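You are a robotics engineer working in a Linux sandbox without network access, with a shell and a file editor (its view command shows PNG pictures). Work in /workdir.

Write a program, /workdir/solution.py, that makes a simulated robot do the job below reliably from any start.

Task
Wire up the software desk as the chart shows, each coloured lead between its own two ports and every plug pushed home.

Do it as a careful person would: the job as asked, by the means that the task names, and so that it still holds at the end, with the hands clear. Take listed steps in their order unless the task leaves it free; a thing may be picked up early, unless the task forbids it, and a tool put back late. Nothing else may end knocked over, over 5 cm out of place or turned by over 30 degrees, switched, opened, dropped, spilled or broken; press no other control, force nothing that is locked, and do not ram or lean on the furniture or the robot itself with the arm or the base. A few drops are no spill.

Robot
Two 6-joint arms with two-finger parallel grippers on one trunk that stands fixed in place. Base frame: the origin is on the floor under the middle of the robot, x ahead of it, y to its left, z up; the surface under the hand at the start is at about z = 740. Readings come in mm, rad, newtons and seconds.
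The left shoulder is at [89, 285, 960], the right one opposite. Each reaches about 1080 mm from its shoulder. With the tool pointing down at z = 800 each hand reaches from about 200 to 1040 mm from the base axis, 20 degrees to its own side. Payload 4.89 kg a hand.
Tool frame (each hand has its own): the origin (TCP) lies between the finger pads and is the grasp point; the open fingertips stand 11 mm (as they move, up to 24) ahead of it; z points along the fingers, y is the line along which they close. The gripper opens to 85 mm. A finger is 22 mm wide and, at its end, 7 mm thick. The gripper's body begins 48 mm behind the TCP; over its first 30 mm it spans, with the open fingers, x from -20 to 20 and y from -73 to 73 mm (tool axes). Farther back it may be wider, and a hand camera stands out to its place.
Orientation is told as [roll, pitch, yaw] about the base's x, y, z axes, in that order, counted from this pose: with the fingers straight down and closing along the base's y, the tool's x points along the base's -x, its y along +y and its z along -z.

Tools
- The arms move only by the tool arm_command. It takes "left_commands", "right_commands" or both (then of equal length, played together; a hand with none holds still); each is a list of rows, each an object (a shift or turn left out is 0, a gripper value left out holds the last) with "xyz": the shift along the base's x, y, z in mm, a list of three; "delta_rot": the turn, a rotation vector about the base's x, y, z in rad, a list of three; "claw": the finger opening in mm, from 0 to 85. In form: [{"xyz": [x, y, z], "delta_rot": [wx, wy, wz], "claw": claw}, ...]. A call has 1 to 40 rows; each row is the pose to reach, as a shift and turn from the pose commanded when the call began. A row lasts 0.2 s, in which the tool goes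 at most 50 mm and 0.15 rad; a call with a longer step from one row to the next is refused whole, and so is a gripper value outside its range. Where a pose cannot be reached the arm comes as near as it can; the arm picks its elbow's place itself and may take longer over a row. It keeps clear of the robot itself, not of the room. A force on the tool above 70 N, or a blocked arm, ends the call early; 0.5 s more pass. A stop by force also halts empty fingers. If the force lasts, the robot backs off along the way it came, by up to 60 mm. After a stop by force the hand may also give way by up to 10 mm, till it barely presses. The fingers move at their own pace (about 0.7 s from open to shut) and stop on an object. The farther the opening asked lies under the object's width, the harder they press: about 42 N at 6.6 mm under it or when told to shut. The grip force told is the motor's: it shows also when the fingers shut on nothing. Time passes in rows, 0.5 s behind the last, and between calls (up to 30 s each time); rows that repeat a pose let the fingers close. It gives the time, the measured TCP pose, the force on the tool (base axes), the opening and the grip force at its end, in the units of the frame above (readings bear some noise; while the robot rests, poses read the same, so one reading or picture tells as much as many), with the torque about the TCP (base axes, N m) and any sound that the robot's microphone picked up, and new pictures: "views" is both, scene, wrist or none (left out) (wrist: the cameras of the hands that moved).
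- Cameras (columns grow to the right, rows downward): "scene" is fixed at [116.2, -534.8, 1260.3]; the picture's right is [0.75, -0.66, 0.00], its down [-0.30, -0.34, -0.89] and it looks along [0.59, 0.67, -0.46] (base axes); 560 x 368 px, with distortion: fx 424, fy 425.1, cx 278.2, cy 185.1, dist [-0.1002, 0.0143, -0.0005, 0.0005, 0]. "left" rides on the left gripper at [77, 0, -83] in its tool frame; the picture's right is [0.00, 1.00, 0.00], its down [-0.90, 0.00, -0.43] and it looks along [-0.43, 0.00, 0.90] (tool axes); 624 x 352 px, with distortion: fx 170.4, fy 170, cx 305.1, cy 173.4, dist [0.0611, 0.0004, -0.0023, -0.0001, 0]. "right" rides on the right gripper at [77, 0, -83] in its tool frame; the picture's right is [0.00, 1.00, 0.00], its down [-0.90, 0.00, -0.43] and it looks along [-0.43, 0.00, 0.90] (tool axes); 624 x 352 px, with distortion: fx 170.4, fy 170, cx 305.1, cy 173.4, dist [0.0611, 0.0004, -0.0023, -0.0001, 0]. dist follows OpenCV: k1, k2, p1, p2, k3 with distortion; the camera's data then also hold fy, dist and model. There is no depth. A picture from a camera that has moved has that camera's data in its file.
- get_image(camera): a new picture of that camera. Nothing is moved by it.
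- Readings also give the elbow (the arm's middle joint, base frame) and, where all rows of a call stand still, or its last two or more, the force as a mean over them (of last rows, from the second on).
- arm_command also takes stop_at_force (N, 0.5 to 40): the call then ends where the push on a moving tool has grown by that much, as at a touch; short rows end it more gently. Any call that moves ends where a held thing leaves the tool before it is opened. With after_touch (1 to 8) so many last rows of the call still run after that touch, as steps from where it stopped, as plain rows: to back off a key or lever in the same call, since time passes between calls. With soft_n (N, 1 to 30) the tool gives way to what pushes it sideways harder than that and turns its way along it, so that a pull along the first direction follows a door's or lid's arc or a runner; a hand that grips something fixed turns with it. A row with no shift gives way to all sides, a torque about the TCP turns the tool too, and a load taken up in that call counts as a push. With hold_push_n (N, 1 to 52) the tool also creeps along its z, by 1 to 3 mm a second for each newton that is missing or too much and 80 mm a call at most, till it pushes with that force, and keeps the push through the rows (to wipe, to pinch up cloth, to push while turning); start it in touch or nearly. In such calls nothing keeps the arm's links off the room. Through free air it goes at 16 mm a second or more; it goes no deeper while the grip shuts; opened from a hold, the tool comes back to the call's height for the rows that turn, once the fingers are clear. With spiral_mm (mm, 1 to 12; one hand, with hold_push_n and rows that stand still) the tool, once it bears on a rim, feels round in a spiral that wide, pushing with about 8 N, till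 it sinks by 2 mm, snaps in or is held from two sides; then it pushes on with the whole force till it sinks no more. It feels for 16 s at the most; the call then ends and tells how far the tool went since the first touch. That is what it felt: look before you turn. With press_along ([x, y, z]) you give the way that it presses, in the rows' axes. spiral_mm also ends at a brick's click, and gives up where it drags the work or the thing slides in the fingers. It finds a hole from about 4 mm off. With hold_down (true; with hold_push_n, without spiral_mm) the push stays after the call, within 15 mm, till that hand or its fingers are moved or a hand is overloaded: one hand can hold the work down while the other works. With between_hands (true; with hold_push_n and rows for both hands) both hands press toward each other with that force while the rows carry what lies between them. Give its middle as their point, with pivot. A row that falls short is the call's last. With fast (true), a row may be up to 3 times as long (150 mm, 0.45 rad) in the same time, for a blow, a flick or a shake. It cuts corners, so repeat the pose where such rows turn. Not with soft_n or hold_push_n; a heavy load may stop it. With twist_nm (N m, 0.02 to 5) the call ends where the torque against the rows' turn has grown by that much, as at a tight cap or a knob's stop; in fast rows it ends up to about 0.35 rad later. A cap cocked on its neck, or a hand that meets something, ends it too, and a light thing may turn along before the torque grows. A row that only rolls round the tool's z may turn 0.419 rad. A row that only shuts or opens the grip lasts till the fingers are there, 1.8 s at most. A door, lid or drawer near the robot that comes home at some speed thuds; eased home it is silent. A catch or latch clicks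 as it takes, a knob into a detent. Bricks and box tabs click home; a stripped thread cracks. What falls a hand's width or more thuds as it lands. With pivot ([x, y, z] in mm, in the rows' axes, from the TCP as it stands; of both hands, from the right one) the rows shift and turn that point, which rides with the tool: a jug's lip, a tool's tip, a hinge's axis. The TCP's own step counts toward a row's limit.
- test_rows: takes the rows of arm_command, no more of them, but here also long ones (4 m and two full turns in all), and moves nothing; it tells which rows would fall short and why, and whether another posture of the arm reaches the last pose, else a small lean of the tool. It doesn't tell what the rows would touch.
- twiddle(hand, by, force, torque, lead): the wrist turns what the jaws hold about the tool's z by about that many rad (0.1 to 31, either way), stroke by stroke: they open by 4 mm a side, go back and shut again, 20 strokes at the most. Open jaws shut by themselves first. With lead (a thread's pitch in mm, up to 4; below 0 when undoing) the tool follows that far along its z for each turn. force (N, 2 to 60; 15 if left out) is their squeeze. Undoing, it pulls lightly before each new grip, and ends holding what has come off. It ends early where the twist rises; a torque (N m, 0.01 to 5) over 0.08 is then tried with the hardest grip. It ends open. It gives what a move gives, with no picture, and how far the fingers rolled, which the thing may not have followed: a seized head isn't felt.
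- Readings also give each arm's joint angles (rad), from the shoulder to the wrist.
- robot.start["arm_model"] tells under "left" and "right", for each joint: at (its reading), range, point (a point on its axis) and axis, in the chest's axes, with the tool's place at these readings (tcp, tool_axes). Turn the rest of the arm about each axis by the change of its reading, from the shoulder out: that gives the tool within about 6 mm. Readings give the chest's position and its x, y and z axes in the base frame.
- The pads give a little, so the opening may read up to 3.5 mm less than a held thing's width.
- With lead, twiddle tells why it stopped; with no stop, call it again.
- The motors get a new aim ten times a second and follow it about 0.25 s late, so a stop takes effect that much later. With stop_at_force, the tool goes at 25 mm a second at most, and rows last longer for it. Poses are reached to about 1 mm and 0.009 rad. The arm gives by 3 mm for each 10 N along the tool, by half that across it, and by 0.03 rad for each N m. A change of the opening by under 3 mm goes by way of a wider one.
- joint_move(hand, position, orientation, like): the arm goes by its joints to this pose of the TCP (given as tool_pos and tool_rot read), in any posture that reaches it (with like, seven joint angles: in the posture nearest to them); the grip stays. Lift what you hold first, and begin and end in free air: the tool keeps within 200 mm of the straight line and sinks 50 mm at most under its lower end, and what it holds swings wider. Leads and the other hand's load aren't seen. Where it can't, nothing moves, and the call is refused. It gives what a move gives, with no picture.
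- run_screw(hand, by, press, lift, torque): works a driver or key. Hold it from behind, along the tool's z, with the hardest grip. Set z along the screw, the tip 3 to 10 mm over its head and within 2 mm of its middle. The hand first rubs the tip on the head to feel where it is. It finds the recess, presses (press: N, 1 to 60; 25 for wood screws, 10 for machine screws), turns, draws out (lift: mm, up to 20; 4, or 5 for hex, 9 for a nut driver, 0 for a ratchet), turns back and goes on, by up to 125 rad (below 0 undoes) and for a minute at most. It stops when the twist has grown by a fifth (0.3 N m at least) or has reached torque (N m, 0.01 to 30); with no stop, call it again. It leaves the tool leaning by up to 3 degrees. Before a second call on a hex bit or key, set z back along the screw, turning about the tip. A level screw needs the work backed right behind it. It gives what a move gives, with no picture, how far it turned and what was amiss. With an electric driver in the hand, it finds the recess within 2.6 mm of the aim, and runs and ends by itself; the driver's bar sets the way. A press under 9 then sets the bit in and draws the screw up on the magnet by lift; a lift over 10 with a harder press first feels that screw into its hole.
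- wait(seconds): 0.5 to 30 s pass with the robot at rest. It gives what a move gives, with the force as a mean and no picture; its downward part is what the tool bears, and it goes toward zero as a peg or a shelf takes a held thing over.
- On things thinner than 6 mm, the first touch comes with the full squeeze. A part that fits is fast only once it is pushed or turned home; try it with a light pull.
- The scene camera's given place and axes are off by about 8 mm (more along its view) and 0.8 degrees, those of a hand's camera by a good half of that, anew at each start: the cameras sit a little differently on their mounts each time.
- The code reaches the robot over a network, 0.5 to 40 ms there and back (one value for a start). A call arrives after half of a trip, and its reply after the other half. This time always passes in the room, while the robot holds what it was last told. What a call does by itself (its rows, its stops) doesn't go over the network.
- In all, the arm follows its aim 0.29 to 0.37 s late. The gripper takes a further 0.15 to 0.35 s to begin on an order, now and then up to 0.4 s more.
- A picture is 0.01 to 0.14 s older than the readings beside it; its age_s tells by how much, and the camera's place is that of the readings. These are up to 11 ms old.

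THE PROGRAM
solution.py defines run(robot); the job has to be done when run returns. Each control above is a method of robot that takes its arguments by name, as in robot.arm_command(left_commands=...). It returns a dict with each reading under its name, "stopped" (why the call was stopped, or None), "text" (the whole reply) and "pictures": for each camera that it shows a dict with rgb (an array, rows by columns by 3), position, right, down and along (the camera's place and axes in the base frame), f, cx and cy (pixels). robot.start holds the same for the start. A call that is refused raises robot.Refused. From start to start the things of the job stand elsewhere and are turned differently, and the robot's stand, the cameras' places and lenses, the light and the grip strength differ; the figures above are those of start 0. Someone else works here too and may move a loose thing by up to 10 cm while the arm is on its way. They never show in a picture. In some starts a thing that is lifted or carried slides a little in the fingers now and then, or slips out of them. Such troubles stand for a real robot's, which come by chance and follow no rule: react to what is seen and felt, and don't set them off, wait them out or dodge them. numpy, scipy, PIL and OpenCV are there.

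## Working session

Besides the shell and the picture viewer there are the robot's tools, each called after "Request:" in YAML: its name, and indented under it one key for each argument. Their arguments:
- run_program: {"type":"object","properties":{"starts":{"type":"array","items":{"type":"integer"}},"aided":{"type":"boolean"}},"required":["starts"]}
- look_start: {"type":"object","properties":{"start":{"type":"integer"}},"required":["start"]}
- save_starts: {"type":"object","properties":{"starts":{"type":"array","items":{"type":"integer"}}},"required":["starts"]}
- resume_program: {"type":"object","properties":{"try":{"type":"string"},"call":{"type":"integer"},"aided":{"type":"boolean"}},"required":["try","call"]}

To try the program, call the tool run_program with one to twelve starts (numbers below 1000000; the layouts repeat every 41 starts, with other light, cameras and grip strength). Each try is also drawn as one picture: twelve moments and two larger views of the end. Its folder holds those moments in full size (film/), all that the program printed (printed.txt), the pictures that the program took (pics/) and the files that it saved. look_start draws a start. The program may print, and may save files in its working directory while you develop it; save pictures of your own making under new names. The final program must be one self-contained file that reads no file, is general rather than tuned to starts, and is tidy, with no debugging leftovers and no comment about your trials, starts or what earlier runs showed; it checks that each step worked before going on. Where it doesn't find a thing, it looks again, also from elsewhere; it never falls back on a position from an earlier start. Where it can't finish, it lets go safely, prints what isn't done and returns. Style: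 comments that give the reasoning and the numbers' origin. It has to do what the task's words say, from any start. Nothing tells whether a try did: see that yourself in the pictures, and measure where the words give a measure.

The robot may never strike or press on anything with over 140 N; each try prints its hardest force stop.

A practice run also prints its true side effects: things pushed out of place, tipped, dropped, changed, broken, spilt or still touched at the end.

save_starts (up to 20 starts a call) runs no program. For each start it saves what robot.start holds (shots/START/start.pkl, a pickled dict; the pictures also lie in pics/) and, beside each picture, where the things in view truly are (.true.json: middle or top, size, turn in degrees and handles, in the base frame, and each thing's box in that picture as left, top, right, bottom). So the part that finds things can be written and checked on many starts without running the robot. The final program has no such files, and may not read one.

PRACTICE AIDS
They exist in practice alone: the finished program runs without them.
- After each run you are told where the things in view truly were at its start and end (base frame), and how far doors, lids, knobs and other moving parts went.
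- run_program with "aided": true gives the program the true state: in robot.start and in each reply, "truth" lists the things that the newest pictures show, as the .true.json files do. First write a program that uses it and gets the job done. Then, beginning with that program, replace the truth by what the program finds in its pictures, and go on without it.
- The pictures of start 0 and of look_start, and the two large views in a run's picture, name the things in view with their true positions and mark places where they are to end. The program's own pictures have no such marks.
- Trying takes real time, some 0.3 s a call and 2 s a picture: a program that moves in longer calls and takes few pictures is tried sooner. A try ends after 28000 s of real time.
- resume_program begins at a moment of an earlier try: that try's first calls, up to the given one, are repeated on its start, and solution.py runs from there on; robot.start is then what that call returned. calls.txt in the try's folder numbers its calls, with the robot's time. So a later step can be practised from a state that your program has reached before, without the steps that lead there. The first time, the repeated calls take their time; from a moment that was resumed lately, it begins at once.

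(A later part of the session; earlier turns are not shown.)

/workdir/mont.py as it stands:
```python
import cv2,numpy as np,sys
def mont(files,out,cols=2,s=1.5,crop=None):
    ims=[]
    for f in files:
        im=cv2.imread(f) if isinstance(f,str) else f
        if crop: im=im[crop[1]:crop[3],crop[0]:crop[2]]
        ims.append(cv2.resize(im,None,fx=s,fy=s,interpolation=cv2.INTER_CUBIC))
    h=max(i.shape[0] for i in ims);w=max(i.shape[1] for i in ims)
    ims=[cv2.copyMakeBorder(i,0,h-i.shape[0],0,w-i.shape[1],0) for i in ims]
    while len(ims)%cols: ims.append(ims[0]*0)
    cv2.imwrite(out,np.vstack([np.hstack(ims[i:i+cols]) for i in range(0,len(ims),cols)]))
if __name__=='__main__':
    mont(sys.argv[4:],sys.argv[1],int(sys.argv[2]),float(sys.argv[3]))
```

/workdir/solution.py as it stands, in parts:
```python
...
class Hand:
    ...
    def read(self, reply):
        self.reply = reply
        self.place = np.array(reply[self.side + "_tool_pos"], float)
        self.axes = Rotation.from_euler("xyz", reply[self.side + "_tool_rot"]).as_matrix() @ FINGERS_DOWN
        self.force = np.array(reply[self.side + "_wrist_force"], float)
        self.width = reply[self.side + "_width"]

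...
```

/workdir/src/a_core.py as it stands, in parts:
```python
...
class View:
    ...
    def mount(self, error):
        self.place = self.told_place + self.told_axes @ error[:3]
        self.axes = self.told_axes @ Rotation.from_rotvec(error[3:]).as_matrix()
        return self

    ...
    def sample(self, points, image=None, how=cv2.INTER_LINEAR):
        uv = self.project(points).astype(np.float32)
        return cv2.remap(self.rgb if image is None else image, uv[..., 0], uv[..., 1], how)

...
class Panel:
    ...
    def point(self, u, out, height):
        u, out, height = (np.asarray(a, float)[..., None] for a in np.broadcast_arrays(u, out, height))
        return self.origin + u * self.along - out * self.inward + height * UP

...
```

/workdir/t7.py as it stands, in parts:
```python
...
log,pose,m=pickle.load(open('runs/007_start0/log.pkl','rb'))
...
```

```bash
cd /workdir && ls runs runs/007_start0 runs/007_start0/pics | head -120; cat runs/007_start0/printed.txt | cut -c1-400 | head -90; cat t7.py; cat t8.py
```

```text
runs:
002_start1
003_start0
004_start0
005_start0
006_start1
006_start10
006_start2
006_start3
006_start4
006_start5
007_start0

runs/007_start0:
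calls.txt
film
film.png
log.pkl
pics
printed.txt
solution.py

runs/007_start0/pics:
000_left.json
000_left.png
000_right.json
000_right.png
000_scene.json
000_scene.png
001_left.json
001_left.png
001_right.json
001_right.png
002_left.json
002_left.png
002_right.json
002_right.png
004_left.json
004_left.png
004_right.json
004_right.png
005_left.json
005_left.png
005_right.json
005_right.png
006_left.json
006_left.png
006_right.json
006_right.png
008_left.json
008_left.png
008_right.json
008_right.png
011_left.json
011_left.png
014_left.json
014_left.png
021_left.json
021_left.png
025_left.json
025_left.png
027_left.json
027_left.png
027_right.json
027_right.png
030_left.json
030_left.png
034_left.json
034_left.png
038_left.json
038_left.png
042_left.json
042_left.png
044_left.json
044_left.png
044_right.json
044_right.png
047_left.json
047_left.png
051_left.json
051_left.png
056_left.json
056_left.png
060_left.json
060_left.png
062_left.json
062_left.png
062_right.json
062_right.png
065_left.json
065_left.png
072_left.json
072_left.png
079_left.json
079_left.png
083_left.json
083_left.png
085_left.json
085_left.png
085_right.json
085_right.png
088_left.json
088_left.png
093_left.json
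093_left.png
098_left.json
098_left.png
102_left.json
102_left.png
104_left.json
104_left.png
104_right.json
104_right.png
107_left.json
107_left.png
112_left.json
112_left.png
119_left.json
119_left.png
123_left.json
[ 7.798862e+02  3.371319e+02  7.401064e+02 -5.000000e-04] 52 0.102
red [('banana', [108.0, 116.0], -2, np.float64(0.99)), ('banana', [152.0, 117.0], -2, np.float64(0.99))]
   refit banana [664.3 229.6 745.1] -2 0.97
   down -0.5 [660.4 230.1 765.7] F [0.  0.4 2. ] w 20.1 
   shut [660.4 230.  765.9] F [ 0.5 -0.9  1.2] w 10.1 
   pre [-0.7 -0.4  0.1] [738.3 336.8 793. ] F [0.8 0.4 0.7] w 10.1 
   push [ 1.2 -0.6  1.2] [761.2 336.5 794.1] F [-2.   1.  -1.1] w 10.1 ['the left tool went since the first touch: [11.6, -0.3, 1.2]', 'heard: snap', 'stopped in row 3 (left hand): it sank and bears again, or is held from two sides; the commanded pose is now the measured one']
   open [761.5 336.4 793.2] F [0.6 1.  0.9] w 17.6 
red [('banana', [151.0, 111.0], -46, np.float64(0.99))]
   refit banana [668.2 186.4 745.1] -47 0.97
   down -0.6 [666.2 189.9 765.6] F [-0.2  0.6  1. ] w 19.9 
   shut [665.6 190.4 765.7] F [ 0.2  0.9 -0.5] w 9.9 
   pre [ 0.8  0.1 -0.2] [739.  223.3 792.5] F [-0.3 -0.1  0.4] w 9.9 
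   push [ 1.  -0.4  1.3] [760.2 222.7 794. ] F [-1.3  0.3 -0.7] w 9.9 ['the left tool went since the first touch: [6.9, -0.3, 1.3]', 'heard: snap', 'stopped in row 3 (left hand): it sank and bears again, or is held from two sides; the commanded pose is now the measured one']
   open [760.2 222.7 794. ] F [ 0.6  0.6 -0.2] w 17.9 
black [('banana', [-28.0, 60.0], -7, np.float64(0.94)), ('banana', [15.0, 66.0], -7, np.float64(0.94))]
   refit banana [714.5 323.1 745.1] -6 0.96
   down 2.6 [711.9 324.5 768.8] F [ 0.  -1.1  8.6] w 19.4 
   shut [711.9 325.4 769.1] F [2.  2.6 9.4] w 9.9 
   pre [ 0.9  0.3 -0.3] [740.9 179.5 795.8] F [-0.4 -0.3  0.2] w 9.9 
   push [1.3 0.5 0.9] [762.3 179.6 797. ] F [-2.3 -1.6 -1.2] w 9.9 ['the left tool went since the first touch: [7.1, 0.3, 0.6]', 'heard: snap', 'stopped in row 3 (left hand): it sank and bears again, or is held from two sides; the commanded pose is now the measured one']
   open [762.3 179.6 797. ] F [ 0.2 -0.3  0.7] w 17.4 
black [('banana', [-27.0, 56.0], 23, np.float64(0.95))]
   refit banana [723.9 364.8 745.1] 24 0.95
   down -0.1 [720.4 362.6 766.1] F [ 0.1  0.2 -0.6] w 20.2 
   shut [720.4 362.6 766.1] F [-0.6  0.4  0. ] w 10.2 
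   pre [0.4 0.9 0.4] [739.2 292.1 793.5] F [-0.2  0.2  0. ] w 10.2 
   push [0.8 0.1 1.4] [760.6 291.2 794.5] F [-1.6 -0.4 -0.5] w 10.2 ['the left tool went since the first touch: [7.1, 0.1, 1.1]', 'heard: snap', 'stopped in row 3 (left hand): it sank and bears again, or is held from two sides; the commanded pose is now the measured one']
   open [760.6 291.3 794.5] F [-0.1  0.  -0.8] w 17.7 
green [('audio', [195.0, 95.0], -8, np.float64(0.99)), ('audio', [239.0, 101.0], -9, np.float64(0.98))]
   refit audio [678.7  98.1 744.6] -9 0.96
   down -0.5 [673.   99.7 765.7] F [-0.4  0.1 -0.3] w 19.5 
   shut [673.   99.7 765.8] F [ 0.4  0.5 -0.3] w 9.1 
   pre [ 1.1  0.3 -0.1] [743.5  29.5 793.2] F [ 0.1 -0.3 -0.8] w 8.6 
   push [ 1.  -0.2  1.3] [761.4  28.9 794.6] F [-2.   0.5 -0.5] w 8.6 ['the left tool went since the first touch: [7.4, -0.1, 1.6]', 'heard: snap', 'stopped in row 3 (left hand): it sank and bears again, or is held from two sides; the commanded pose is now the measured one']
   open [761.6  29.  794. ] F [-0.1  0.5  0.6] w 16.8 
green [('audio', [195.0, 87.0], 35, np.float64(0.97))]
   refit audio [692.5 142.1 744.6] 36 0.96
   down 0.0 [687.  138.2 766.2] F [0.1 0.  0.1] w 19.3 
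   shut [687.  138.3 766.1] F [0.  0.3 0.2] w 8.9 
   pre [-0.3  0.4 -0.6] [741.2  91.6 793. ] F [-0.4  0.3 -0.3] w 8.9 
   push [ 1.1 -0.   0.9] [760.6  91.1 794.5] F [-3.2 -0.9 -0.1] w 8.9 ['the left tool went since the first touch: [7.4, 0.0, 1.3]', 'heard: snap', 'stopped in row 3 (left hand): it sank and bears again, or is held from two sides; the commanded pose is now the measured one']
   open [760.6  91.  794.5] F [ 0.2 -0.4  0.7] w 16.8 
blue [('network', [298.0, 86.0], 13, np.float64(0.97)), ('network', [340.0, 76.0], 14, np.float64(0.97))]
   refit network [703.7  -3.1 745.6] 14 0.98
   down 0.7 [699.3  -3.6 766.3] F [ 1.2 -0.3  1. ] w 23.8 
   shut [699.4  -3.6 766.3] F [ 0.4 -0.2  0.6] w 13.9 
   pre [-0.4 -0.  -0.2] [744.  -79.9 792.6] F [-0.2 -0.6 -0.5] w 13.9 
   push [ 1.6 -0.   1.4] [763.  -79.9 794.2] F [-2.   0.4  0.5] w 13.9 ['the right tool went since the first touch: [7.4, 0.4, 1.5]', 'heard: snap', 'stopped in row 3 (right hand): it sank and bears again, or is held from two sides; the commanded pose is now the measured one']
   open [763.3 -79.5 793.4] F [-0.4  0.1 -0.6] w 21.4 
blue [('network', [298.0, 84.0], 29, np.float64(0.96))]
   refit network [695.4  39.2 745.6] 29 0.93
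   down 1.9 [691.   36.  768.1] F [1.9 1.1 2.7] w 24.0 
   shut [691.7  35.8 768.7] F [ 3.  -0.6  4.2] w 14.2 
   pre [ 0.4 -0.1  0.3] [744.3 135.  795.5] F [-0.4 -0.5  0.4] w 14.2 
   push [ 2.7  0.1 -1. ] [763.6 135.2 794.2] F [-2.4 -0.3  0.5] w 14.2 ['the left tool went since the first touch: [15.0, 0.3, -1.5]', 'heard: snap', 'stopped in row 3 (left hand): it sank and bears again, or is held from two sides; the commanded pose is now the measured one']
   open [763.6 135.2 794.1] F [-0.1  0.3  0.9] w 21.5 
yellow [('barrel', [547.0, 102.0], 4, np.float64(0.98)), ('usb-a', [583.0, 92.0], -3, np.float64(0.98))]
   refit barrel [ 676.8 -209.9  745.1] 3 0.93
   down 0.1 [ 671.1 -210.   766.3] F [ 1.1 -0.5  0. ] w 19.6 
   shut [ 671.1 -210.   766.3] F [-0.2  0.   1. ] w 10.0 
   pre [0.3 0.1 0. ] [746.3 -14.8 793.3] F [ 0.1  0.2 -0.3] w 10.0 
   push [1.7 0.3 1.9] [761.7 -14.6 795.2] F [-2.1 -0.5 -0.5] w 10.0 ['the right tool went since the first touch: [7.9, 0.2, 1.7]', 'heard: snap', 'stopped in row 3 (right hand): it sank and bears again, or is held from two sides; the commanded pose is now the measured one']
   open [761.6 -14.6 795.1] F [ 0.8 -0.4  0.4] w 18.3 
yellow [('usb-a', [582.0, 91.0], -24, np.float64(0.98))]
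   refit usb-a [ 688.7 -244.   744.1] -24 0.97
   down 0.3 [ 684.9 -242.   765.9] F [-0.8 -0.4  0.2] w 25.6 
   shut [ 684.9 -242.   766. ] F [-0.9 -0.1 -0.3] w 15.8 
   pre [-0.4 -0.1 -0.7] [ 747.9 -193.   793.3] F [-0.2  0.   0.1] w 15.8 
   push [ 3.8 -0.   2.2] [ 765.1 -192.9  796.2] F [-2.5 -0.7 -0.6] w 15.8 ['the right tool went since the first touch: [8.9, 0.0, 2.5]', 'heard: snap', 'stopped in row 3 (right hand): it sank and bears again, or is held from two sides; the commanded pose is now the measured one']
   open [ 765.  -192.9  796.2] F [-0.2  0.2  0.1] w 23.5 
white [('usb-a', [-76.0, 16.0], -11, np.float64(0.86)), ('usb-c', [369.0, 32.0], 35, np.float64(0.96))]
   refit usb-c [747.2 -32.1 743.4] 35 0.97
   down -0.9 [742.3 -36.4 764.7] F [-0.6  0.   7.8] w 22.2 ['heard: pop']
   shut [741.9 -35.9 765.2] F [0.1 1.9 8.7] w 11.7 
   pre [-0.4  0.2  0. ] [ 749.7 -240.7  794. ] F [-0.6  0.3  0.5] w 11.7 
   push [3.8 2.4 3.4] [ 764.9 -238.5  797.4] F [ 0.2  1.1 -0.5] w 11.7 ['the right tool went since the first touch: [2.8, 2.0, 3.2]', 'stopped in row 3 (right hand): it sank and bears again, or is held from two sides; the commanded pose is now the measured one']
   open [ 764.9 -238.5  797.3] F [-0.1 -0.5 -0.2] w 19.6 
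white [('usb-a', [-76.0, 23.0], -12, np.float64(0.84))]
   refit usb-a [755.3 414.4 744.1] -11 0.54
   down 1.5 [749.9 415.7 767.1] F [1.  0.9 0.2] w 26.8 
   shut [749.8 415.7 767. ] F [-0.2  0.3 -0.2] w 0.0 
   pre [ 0.7 -0.5 -0.1] [ 747.7 -126.4  794.9] F [-0.4 -0.2  0.4] w 0.0 
   push [ 6.9 -3.   0.4] [ 766.9 -128.9  795.4] F [-9.5  3.8  2. ] w 0.0 ['the left tool went since the first touch: [0.0, -2.1, 0.1]']
   open [ 766.8 -128.9  795.4] F [ 0.7 -0.3 -0.8] w 24.0 
exec(open('src/a_core.py').read());exec(open('src/b_see.py').read())
import pickle,time,sys
from mont import mont
log,pose,m=pickle.load(open('runs/007_start0/log.pkl','rb'))
P=Panel(*pose)
u,o=np.meshgrid(np.arange(-80,640,1/.85),np.arange(-10,260,1/.85));X=P.point(u,o,4)
ims=[]
for r in log[5:]:
    if len(r['pictures'])==2:
        a,b=[View(r,s).mount(m[s]).sample(X,how=cv2.INTER_CUBIC) for s in ('left','right')]
        ims.append(np.where((u<290)[...,None],a,b)[...,::-1])
mont(ims[1:],'v/a.png',3,1)
exec(open('src/a_core.py').read());exec(open('src/b_see.py').read())
import pickle,time,sys
from mont import mont
ims=[]
for st in range(12,20):
    r=pickle.load(open(f'shots/{st}/start.pkl','rb'))
    ims.append(cv2.resize(r['pictures']['scene']['rgb'][...,::-1],None,fx=.83,fy=.83,interpolation=cv2.INTER_AREA))
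mont(ims,'v/b.png',4,1)
log,pose,m=pickle.load(open('runs/007_start0/log.pkl','rb'))
v=View(log[6],'left').mount(m['left']);w=v.width;print(w)
im=cv2.resize(v.rgb,None,fx=3,fy=3,interpolation=cv2.INTER_CUBIC); im=np.uint8(255*(im/255)**.55)
env=[(24,7,11),(14,8,11),(13,13,11),(-10,18,13.5),(-27,32,13.5),(-68,65-w/2,13.5)]
for sg in (1,-1):
  pts=np.array([[x,sg*(w/2+y),z] for z,y,x in env])@v.tool.T+v.tcp
  cv2.polylines(im,[np.int32(v.project(pts)*3+1)],False,(255,0,255),1)
a=cv2.imread('v/b.png');b=im[::-1,::-1,::-1][0:560,:a.shape[1]]
cv2.imwrite('v/a.png',np.vstack([a,b]))
```

View /workdir/runs/007_start0/film.png

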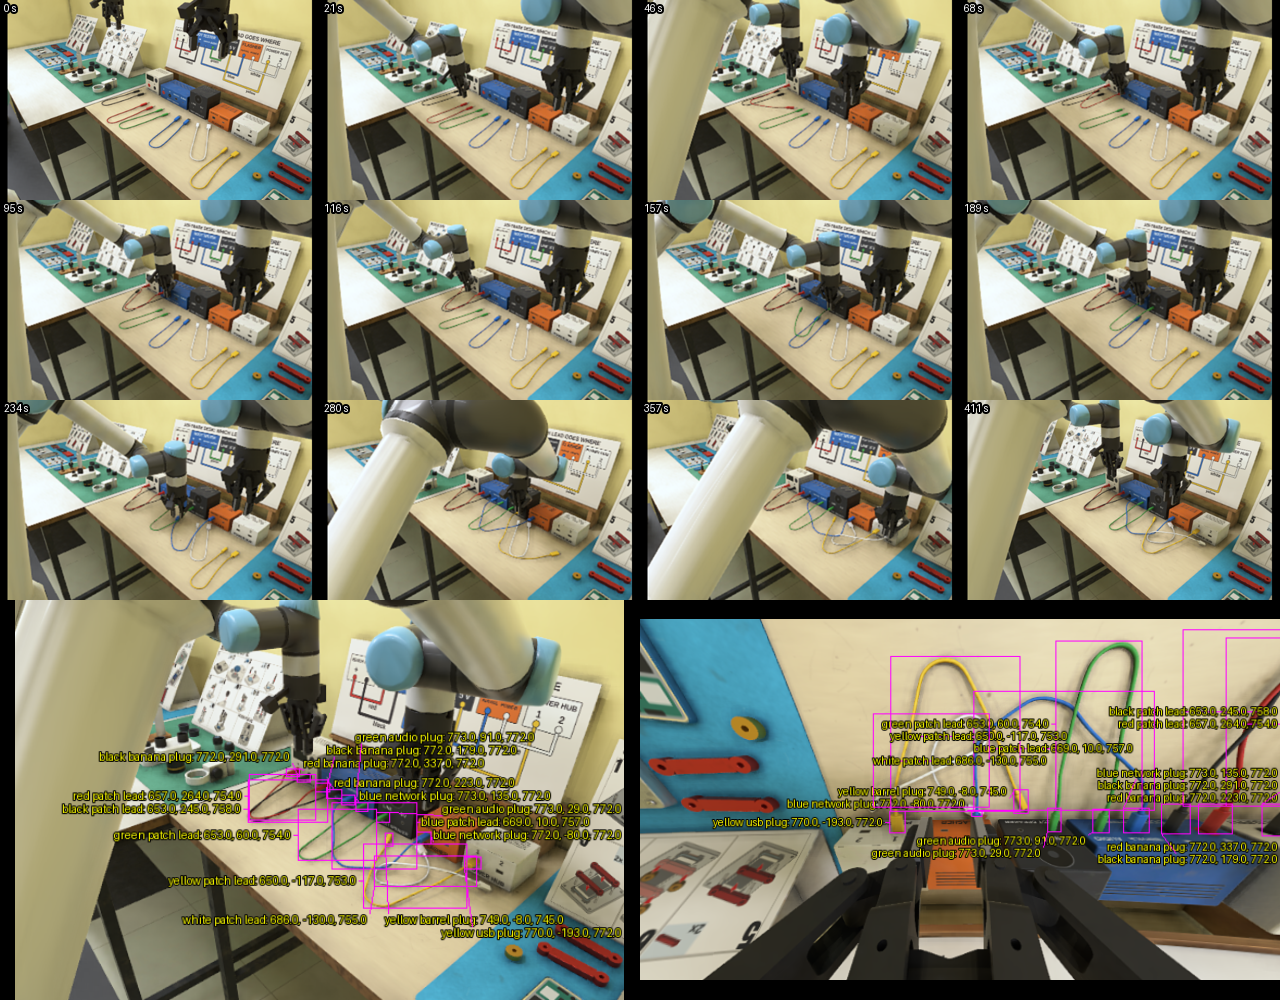

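```bash
cd /workdir && python t7.py && cp v/a.png v/survey007.png && python - <<'E'
exec(open('src/a_core.py').read());exec(open('src/b_see.py').read())
import pickle
for st in (1,2,3,4,5,10):
    L=pickle.load(open(f'runs/006_start{st}/log.pkl','rb'))
    print(type(L),len(L), [list(r['pictures']) for r in L] if isinstance(L,list) else '')
    if isinstance(L,list):
        for r in L: print(r['left_tool_pos'],np.round(r['left_tool_rot'],2),r['right_tool_pos'])
        break
E
cat runs/006_start1/solution.py | tail -30
```

```text
<class 'tuple'> 3 
<class 'tuple'> 3 
<class 'tuple'> 3 
<class 'tuple'> 3 
<class 'tuple'> 3 
<class 'tuple'> 3 
                            loss="soft_l1", f_scale=0.2, x_scale="jac")
        panel, mounts = Panel(*fit.x[:4]), dict(zip(sides, fit.x[4:].reshape(-1, 6)))
        count = sum(len(u) for _, u, _ in seen)
    return panel, mounts, count, np.median(np.hypot(*fit.fun[:2 * count].reshape(-1, 2).T))
import pickle
def both(robot,arms,targets,**kw):
    rows=[a.rows(t,claw=85,hold=1) for a,t in zip(arms,targets)]
    n=max(len(r[0]) for r in rows)
    rep=robot.arm_command(**{a.side+'_commands':r[0]+[r[0][-1]]*(n-len(r[0])) for a,r in zip(arms,rows)},views='wrist')
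    for a,r in zip(arms,rows):
        a.last=rep;a.p,a.R=r[1:]
        if np.linalg.norm(a.meas()[0]-a.p)>4 or rep['stopped']: print('SHORT',a.side,a.p,rep['text']);a.sync()
    return rep
def run(robot):
    d=np.radians
    arms=[Arm(robot,'left'),Arm(robot,'right')]
    log=[both(robot,arms,[[([660,y,930],attitude(0,d(35)))] for y in (170,-170)])]
    f=[find_panel(View(log[0],s)) for s in ('left','right')]
    print([(p.pose.round(3),round(float(s),2)) for p,s in f])
    panel=max(f,key=lambda a:a[1])[0]
    def pose(u,out,h,yaw,tilt):
        R=attitude(panel.yaw+d(yaw),d(tilt))
        return [(panel.point(u,out,h)-R@CAMERA_AT,R)]
    for a,b in (((130,170,170,0,25),(450,170,170,0,25)),((150,160,130,30,40),(470,160,130,30,40)),((110,160,130,-30,40),(430,160,130,-30,40)),((130,110,190,0,0),(450,110,190,0,0)),((130,200,270,0,0),(450,200,270,0,0))):
        log.append(both(robot,arms,[pose(*a),pose(*b)]))
    vs=[View(r,s) for r in log for s in ('left','right')]
    panel,m,n,e=calibrate(vs[:2],panel,{'left':np.zeros(6),'right':np.zeros(6)},(14,))
    panel,m,n,e=calibrate(vs,panel,m,(14,6,3))
    print(panel.pose.round(4),{k:v.round(3).tolist() for k,v in m.items()},n,round(e,3))
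    pickle.dump((log,panel.pose,m),open('log.pkl','wb'))
```

View /workdir/v/survey007.png

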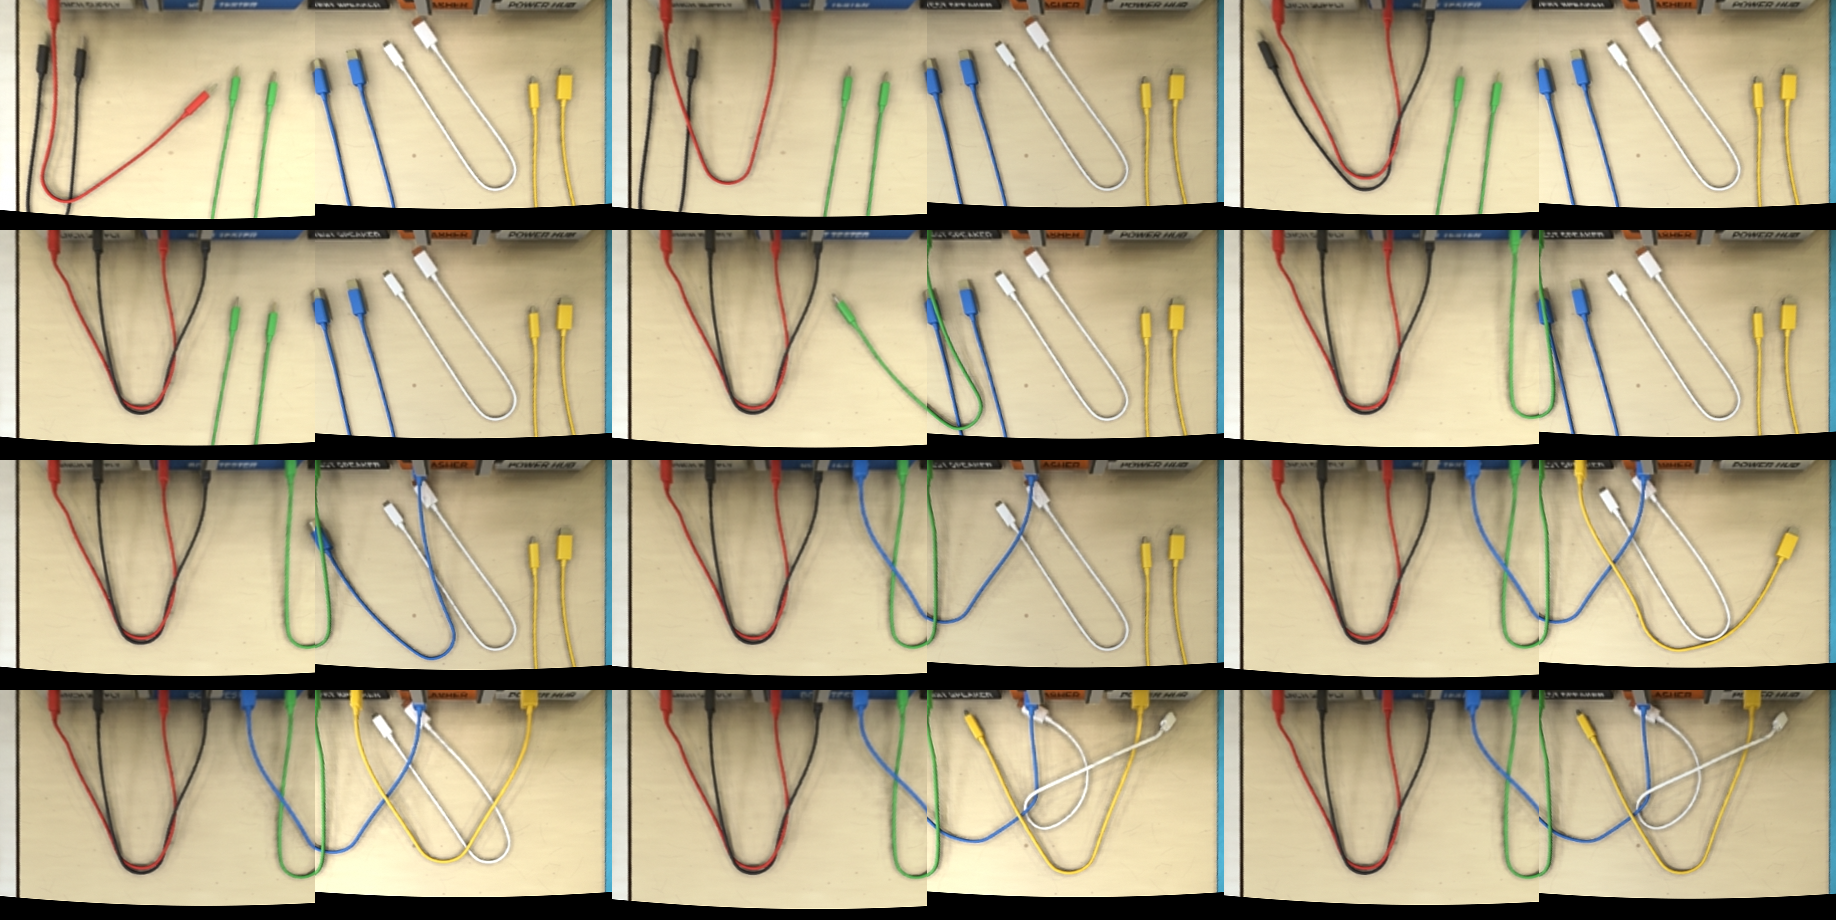

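```bash
cd /workdir && cat > t9.py <<'E'
exec(open('src/a_core.py').read());exec(open('src/b_see.py').read())
import pickle
from mont import mont
ims=[]
for st in (1,2,3,4,5,10):
    log,pose,m=pickle.load(open(f'runs/006_start{st}/log.pkl','rb'))
    P=Panel(*pose)
    u,o=np.meshgrid(np.arange(-100,680,1/.8),np.arange(-10,340,1/.8));X=P.point(u,o,4)
    a,b=[View(log[-1],s).mount(m[s]).sample(X,how=cv2.INTER_CUBIC) for s in ('left','right')]
    ims.append(np.where((u<290)[...,None],a,b)[...,::-1])
mont(ims,'v/a.png',3,1)
E
python t9.py; python - <<'E'
import json,pickle,numpy as np
for st in range(20):
    r=pickle.load(open(f'/workdir/shots/{st}/start.pkl','rb'))
    import glob
    f=glob.glob(f'/workdir/shots/{st}/pics/*scene.true.json')[0]
    T=json.load(open(f))
    if st==0: print(json.dumps(T)[:1500])
E
```

```text
{"time_s": 0.0, "things": [{"name": "red patch lead", "centre": [548.0, 211.0, 743.0], "corners": [[473.0, 195.0, 742.0], [641.0, 186.0, 745.0], [642.0, 230.0, 745.0], [474.0, 231.0, 742.0]], "top_z": 745.0, "box": [182, 195, 253, 227]}, {"name": "red banana plug", "centre": [673.0, 229.0, 745.0], "size": [10.0, 10.0, 49.0], "yaw": -92.0, "tilt": 90, "foot_top_z": [740.0, 750.0], "box": [243, 188, 262, 196]}, {"name": "red banana plug", "centre": [671.0, 185.0, 745.0], "size": [10.0, 10.0, 49.0], "yaw": -92.0, "tilt": 90, "foot_top_z": [740.0, 750.0], "box": [253, 195, 272, 203]}, {"name": "black patch lead", "centre": [603.0, 356.0, 743.0], "corners": [[526.0, 346.0, 742.0], [693.0, 325.0, 745.0], [698.0, 368.0, 745.0], [530.0, 382.0, 742.0]], "top_z": 745.0, "box": [173, 170, 238, 195]}, {"name": "black banana plug", "centre": [728.0, 365.0, 745.0], "size": [10.0, 10.0, 49.0], "yaw": -96.0, "tilt": 90, "foot_top_z": [740.0, 750.0], "box": [230, 164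, 247, 171]}, {"name": "black banana plug", "centre": [723.0, 322.0, 745.0], "size": [10.0, 10.0, 49.0], "yaw": -96.0, "tilt": 90, "foot_top_z": [740.0, 750.0], "box": [238, 170, 256, 177]}, {"name": "blue patch lead", "centre": [587.0, -9.0, 743.0], "corners": [[508.0, -10.0, 742.0], [516.0, -45.0, 742.0], [684.0, -8.0, 745.0], [674.0, 35.0, 745.0]], "top_z": 746.0, "box": [259, 222, 325, 273]}, {"name": "blue network plug", "centre": [700.0, 41.0, 745.0], "size": [14.0, 11.0, 41.0], "yaw": -76.0, "tilt": 90, "foot_top_z": [740.0
```

View /workdir/v/a.png

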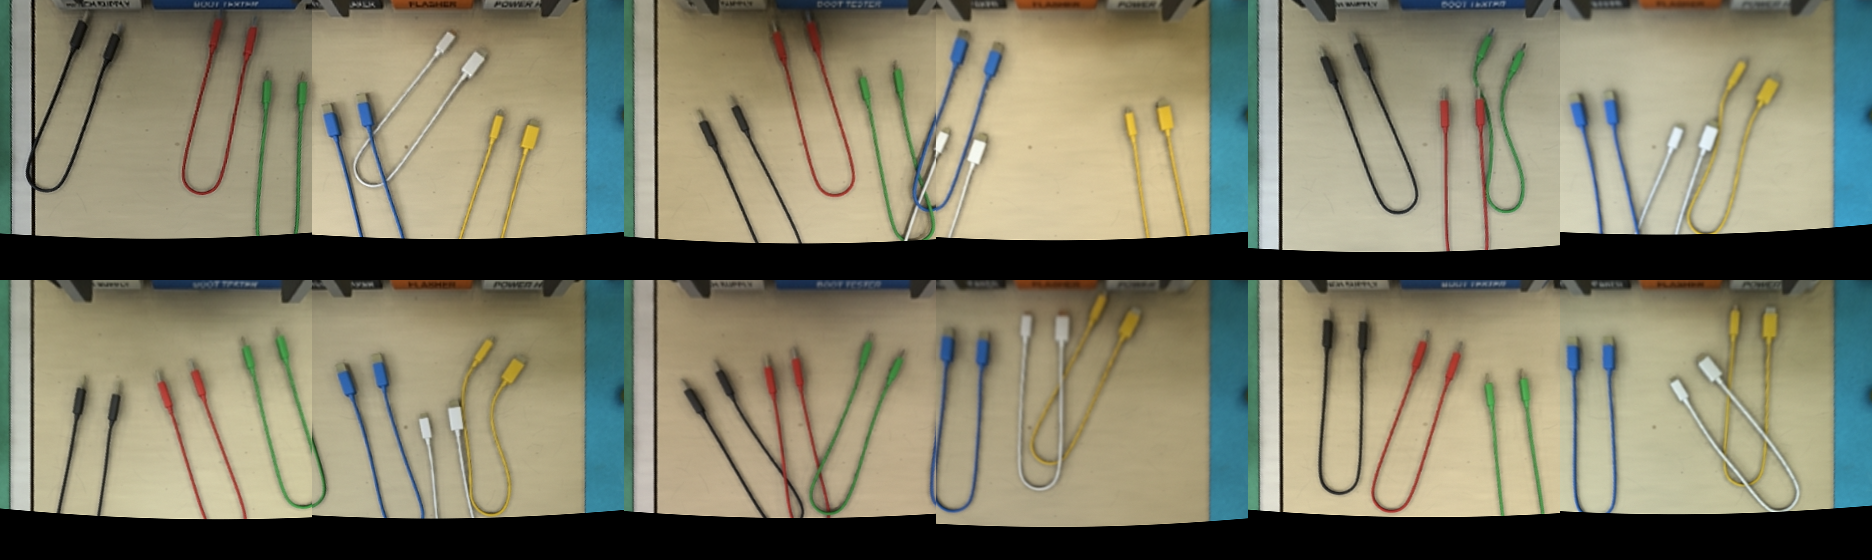

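```bash
cd /workdir && df -h . | tail -1 && python - <<'E'
import pickle
log,pose,m=pickle.load(open('runs/007_start0/log.pkl','rb'))
r=log[8]
print([k for k in r]); print(r['text']); print({k:v for k,v in r['pictures']['left'].items() if k!='rgb'})
E
head -24 runs/007_start0/calls.txt | cut -c1-200; python mont.py v/a.png 3 1 runs/007_start0/pics/008_left.png runs/007_start0/pics/011_left.png runs/007_start0/pics/014_left.png runs/007_start0/pics/021_left.png runs/007_start0/pics/025_left.png runs/007_start0/pics/056_left.png
```

```text
/dev/vda        252G  1.7G   80G   3% /
['stopped', 'text', 'clock', 'left_tool_pos', 'left_tool_rot', 'left_wrist_force', 'left_mean force', 'left_ft_torque', 'left_width', 'left_grasp_force', 'left_joint angles', 'left_elbow', 'right_tool_pos', 'right_tool_rot', 'right_wrist_force', 'right_mean force', 'right_ft_torque', 'right_width', 'right_grasp_force', 'right_joint angles', 'right_elbow', "left joints allow a turn about the tool's z of", 'chest position', 'chest axes', 'truth', 'pictures']
clock: 34.3
left_tool_pos: [738.3, 336.8, 793.0]
left_tool_rot: [0.0, -0.173, 0.003]
left_wrist_force: [0.8, 0.4, 0.7]
left_mean force: [-0.04, 0.18, -0.1]
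left_ft_torque: [0.02, 0.0, 0.0]
left_width: 10.1
left_grasp_force: 42.1
left_joint angles: [-0.08, 0.654, 0.0, 1.724, 2.552, 1.557, -0.075]
left_elbow: [318.3, 434.5, 1296.7]
right_tool_pos: [598.0, -283.8, 986.6]
right_tool_rot: [0.002, -0.002, 0.002]
right_wrist_force: [0.4, 0.1, 0.9]
right_mean force: [-0.08, 0.02, 0.05]
right_ft_torque: [-0.02, 0.0, 0.0]
right_width: 20.0
right_grasp_force: 0.0
right_joint angles: [0.003, 0.18, 0.0, 1.784, 1.963, 1.569, 0.002]
right_elbow: [135.3, -412.5, 1379.2]
left joints allow a turn about the tool's z of: [2.967, -3.142]
chest position: [0.1, 0.0, 960.0]
chest axes: [[1.0, 0.0, 0.0], [0.0, 1.0, 0.0], [0.0, 0.0, 1.0]]
{'position': array([648.4, 336.8, 861.2]), 'right': array([-2.9e-03,  1.0e+00,  1.0e-04]), 'down': array([0.8148, 0.0023, 0.5798]), 'along': array([ 0.5798,  0.0018, -0.8148]), 'f': 170.4, 'cx': 305.1, 'cy': 173.4, 'fy': 170.0, 'dist': array([ 0.0611,  0.0004, -0.0023, -0.0001,  0.    ]), 'model': 'radial', 'age_s': 0.051}
1 2.5 s arm_command
2 8.0 s arm_command
3 9.8 s arm_command
4 12.6 s arm_command
5 14.8 s arm_command
6 18.6 s arm_command
7 21.2 s arm_command
8 22.1 s arm_command
9 23.4 s arm_command
10 25.1 s arm_command
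11 26.7 s arm_command
12 29.8 s arm_command
13 30.9 s arm_command
14 31.9 s arm_command
15 33.0 s arm_command
16 34.3 s arm_command
17 39.3 s arm_command
18 40.8 s arm_command
19 42.0 s arm_command
20 43.5 s arm_command
21 45.8 s arm_command
22 48.9 s arm_command
23 49.8 s arm_command
24 51.0 s arm_command
```

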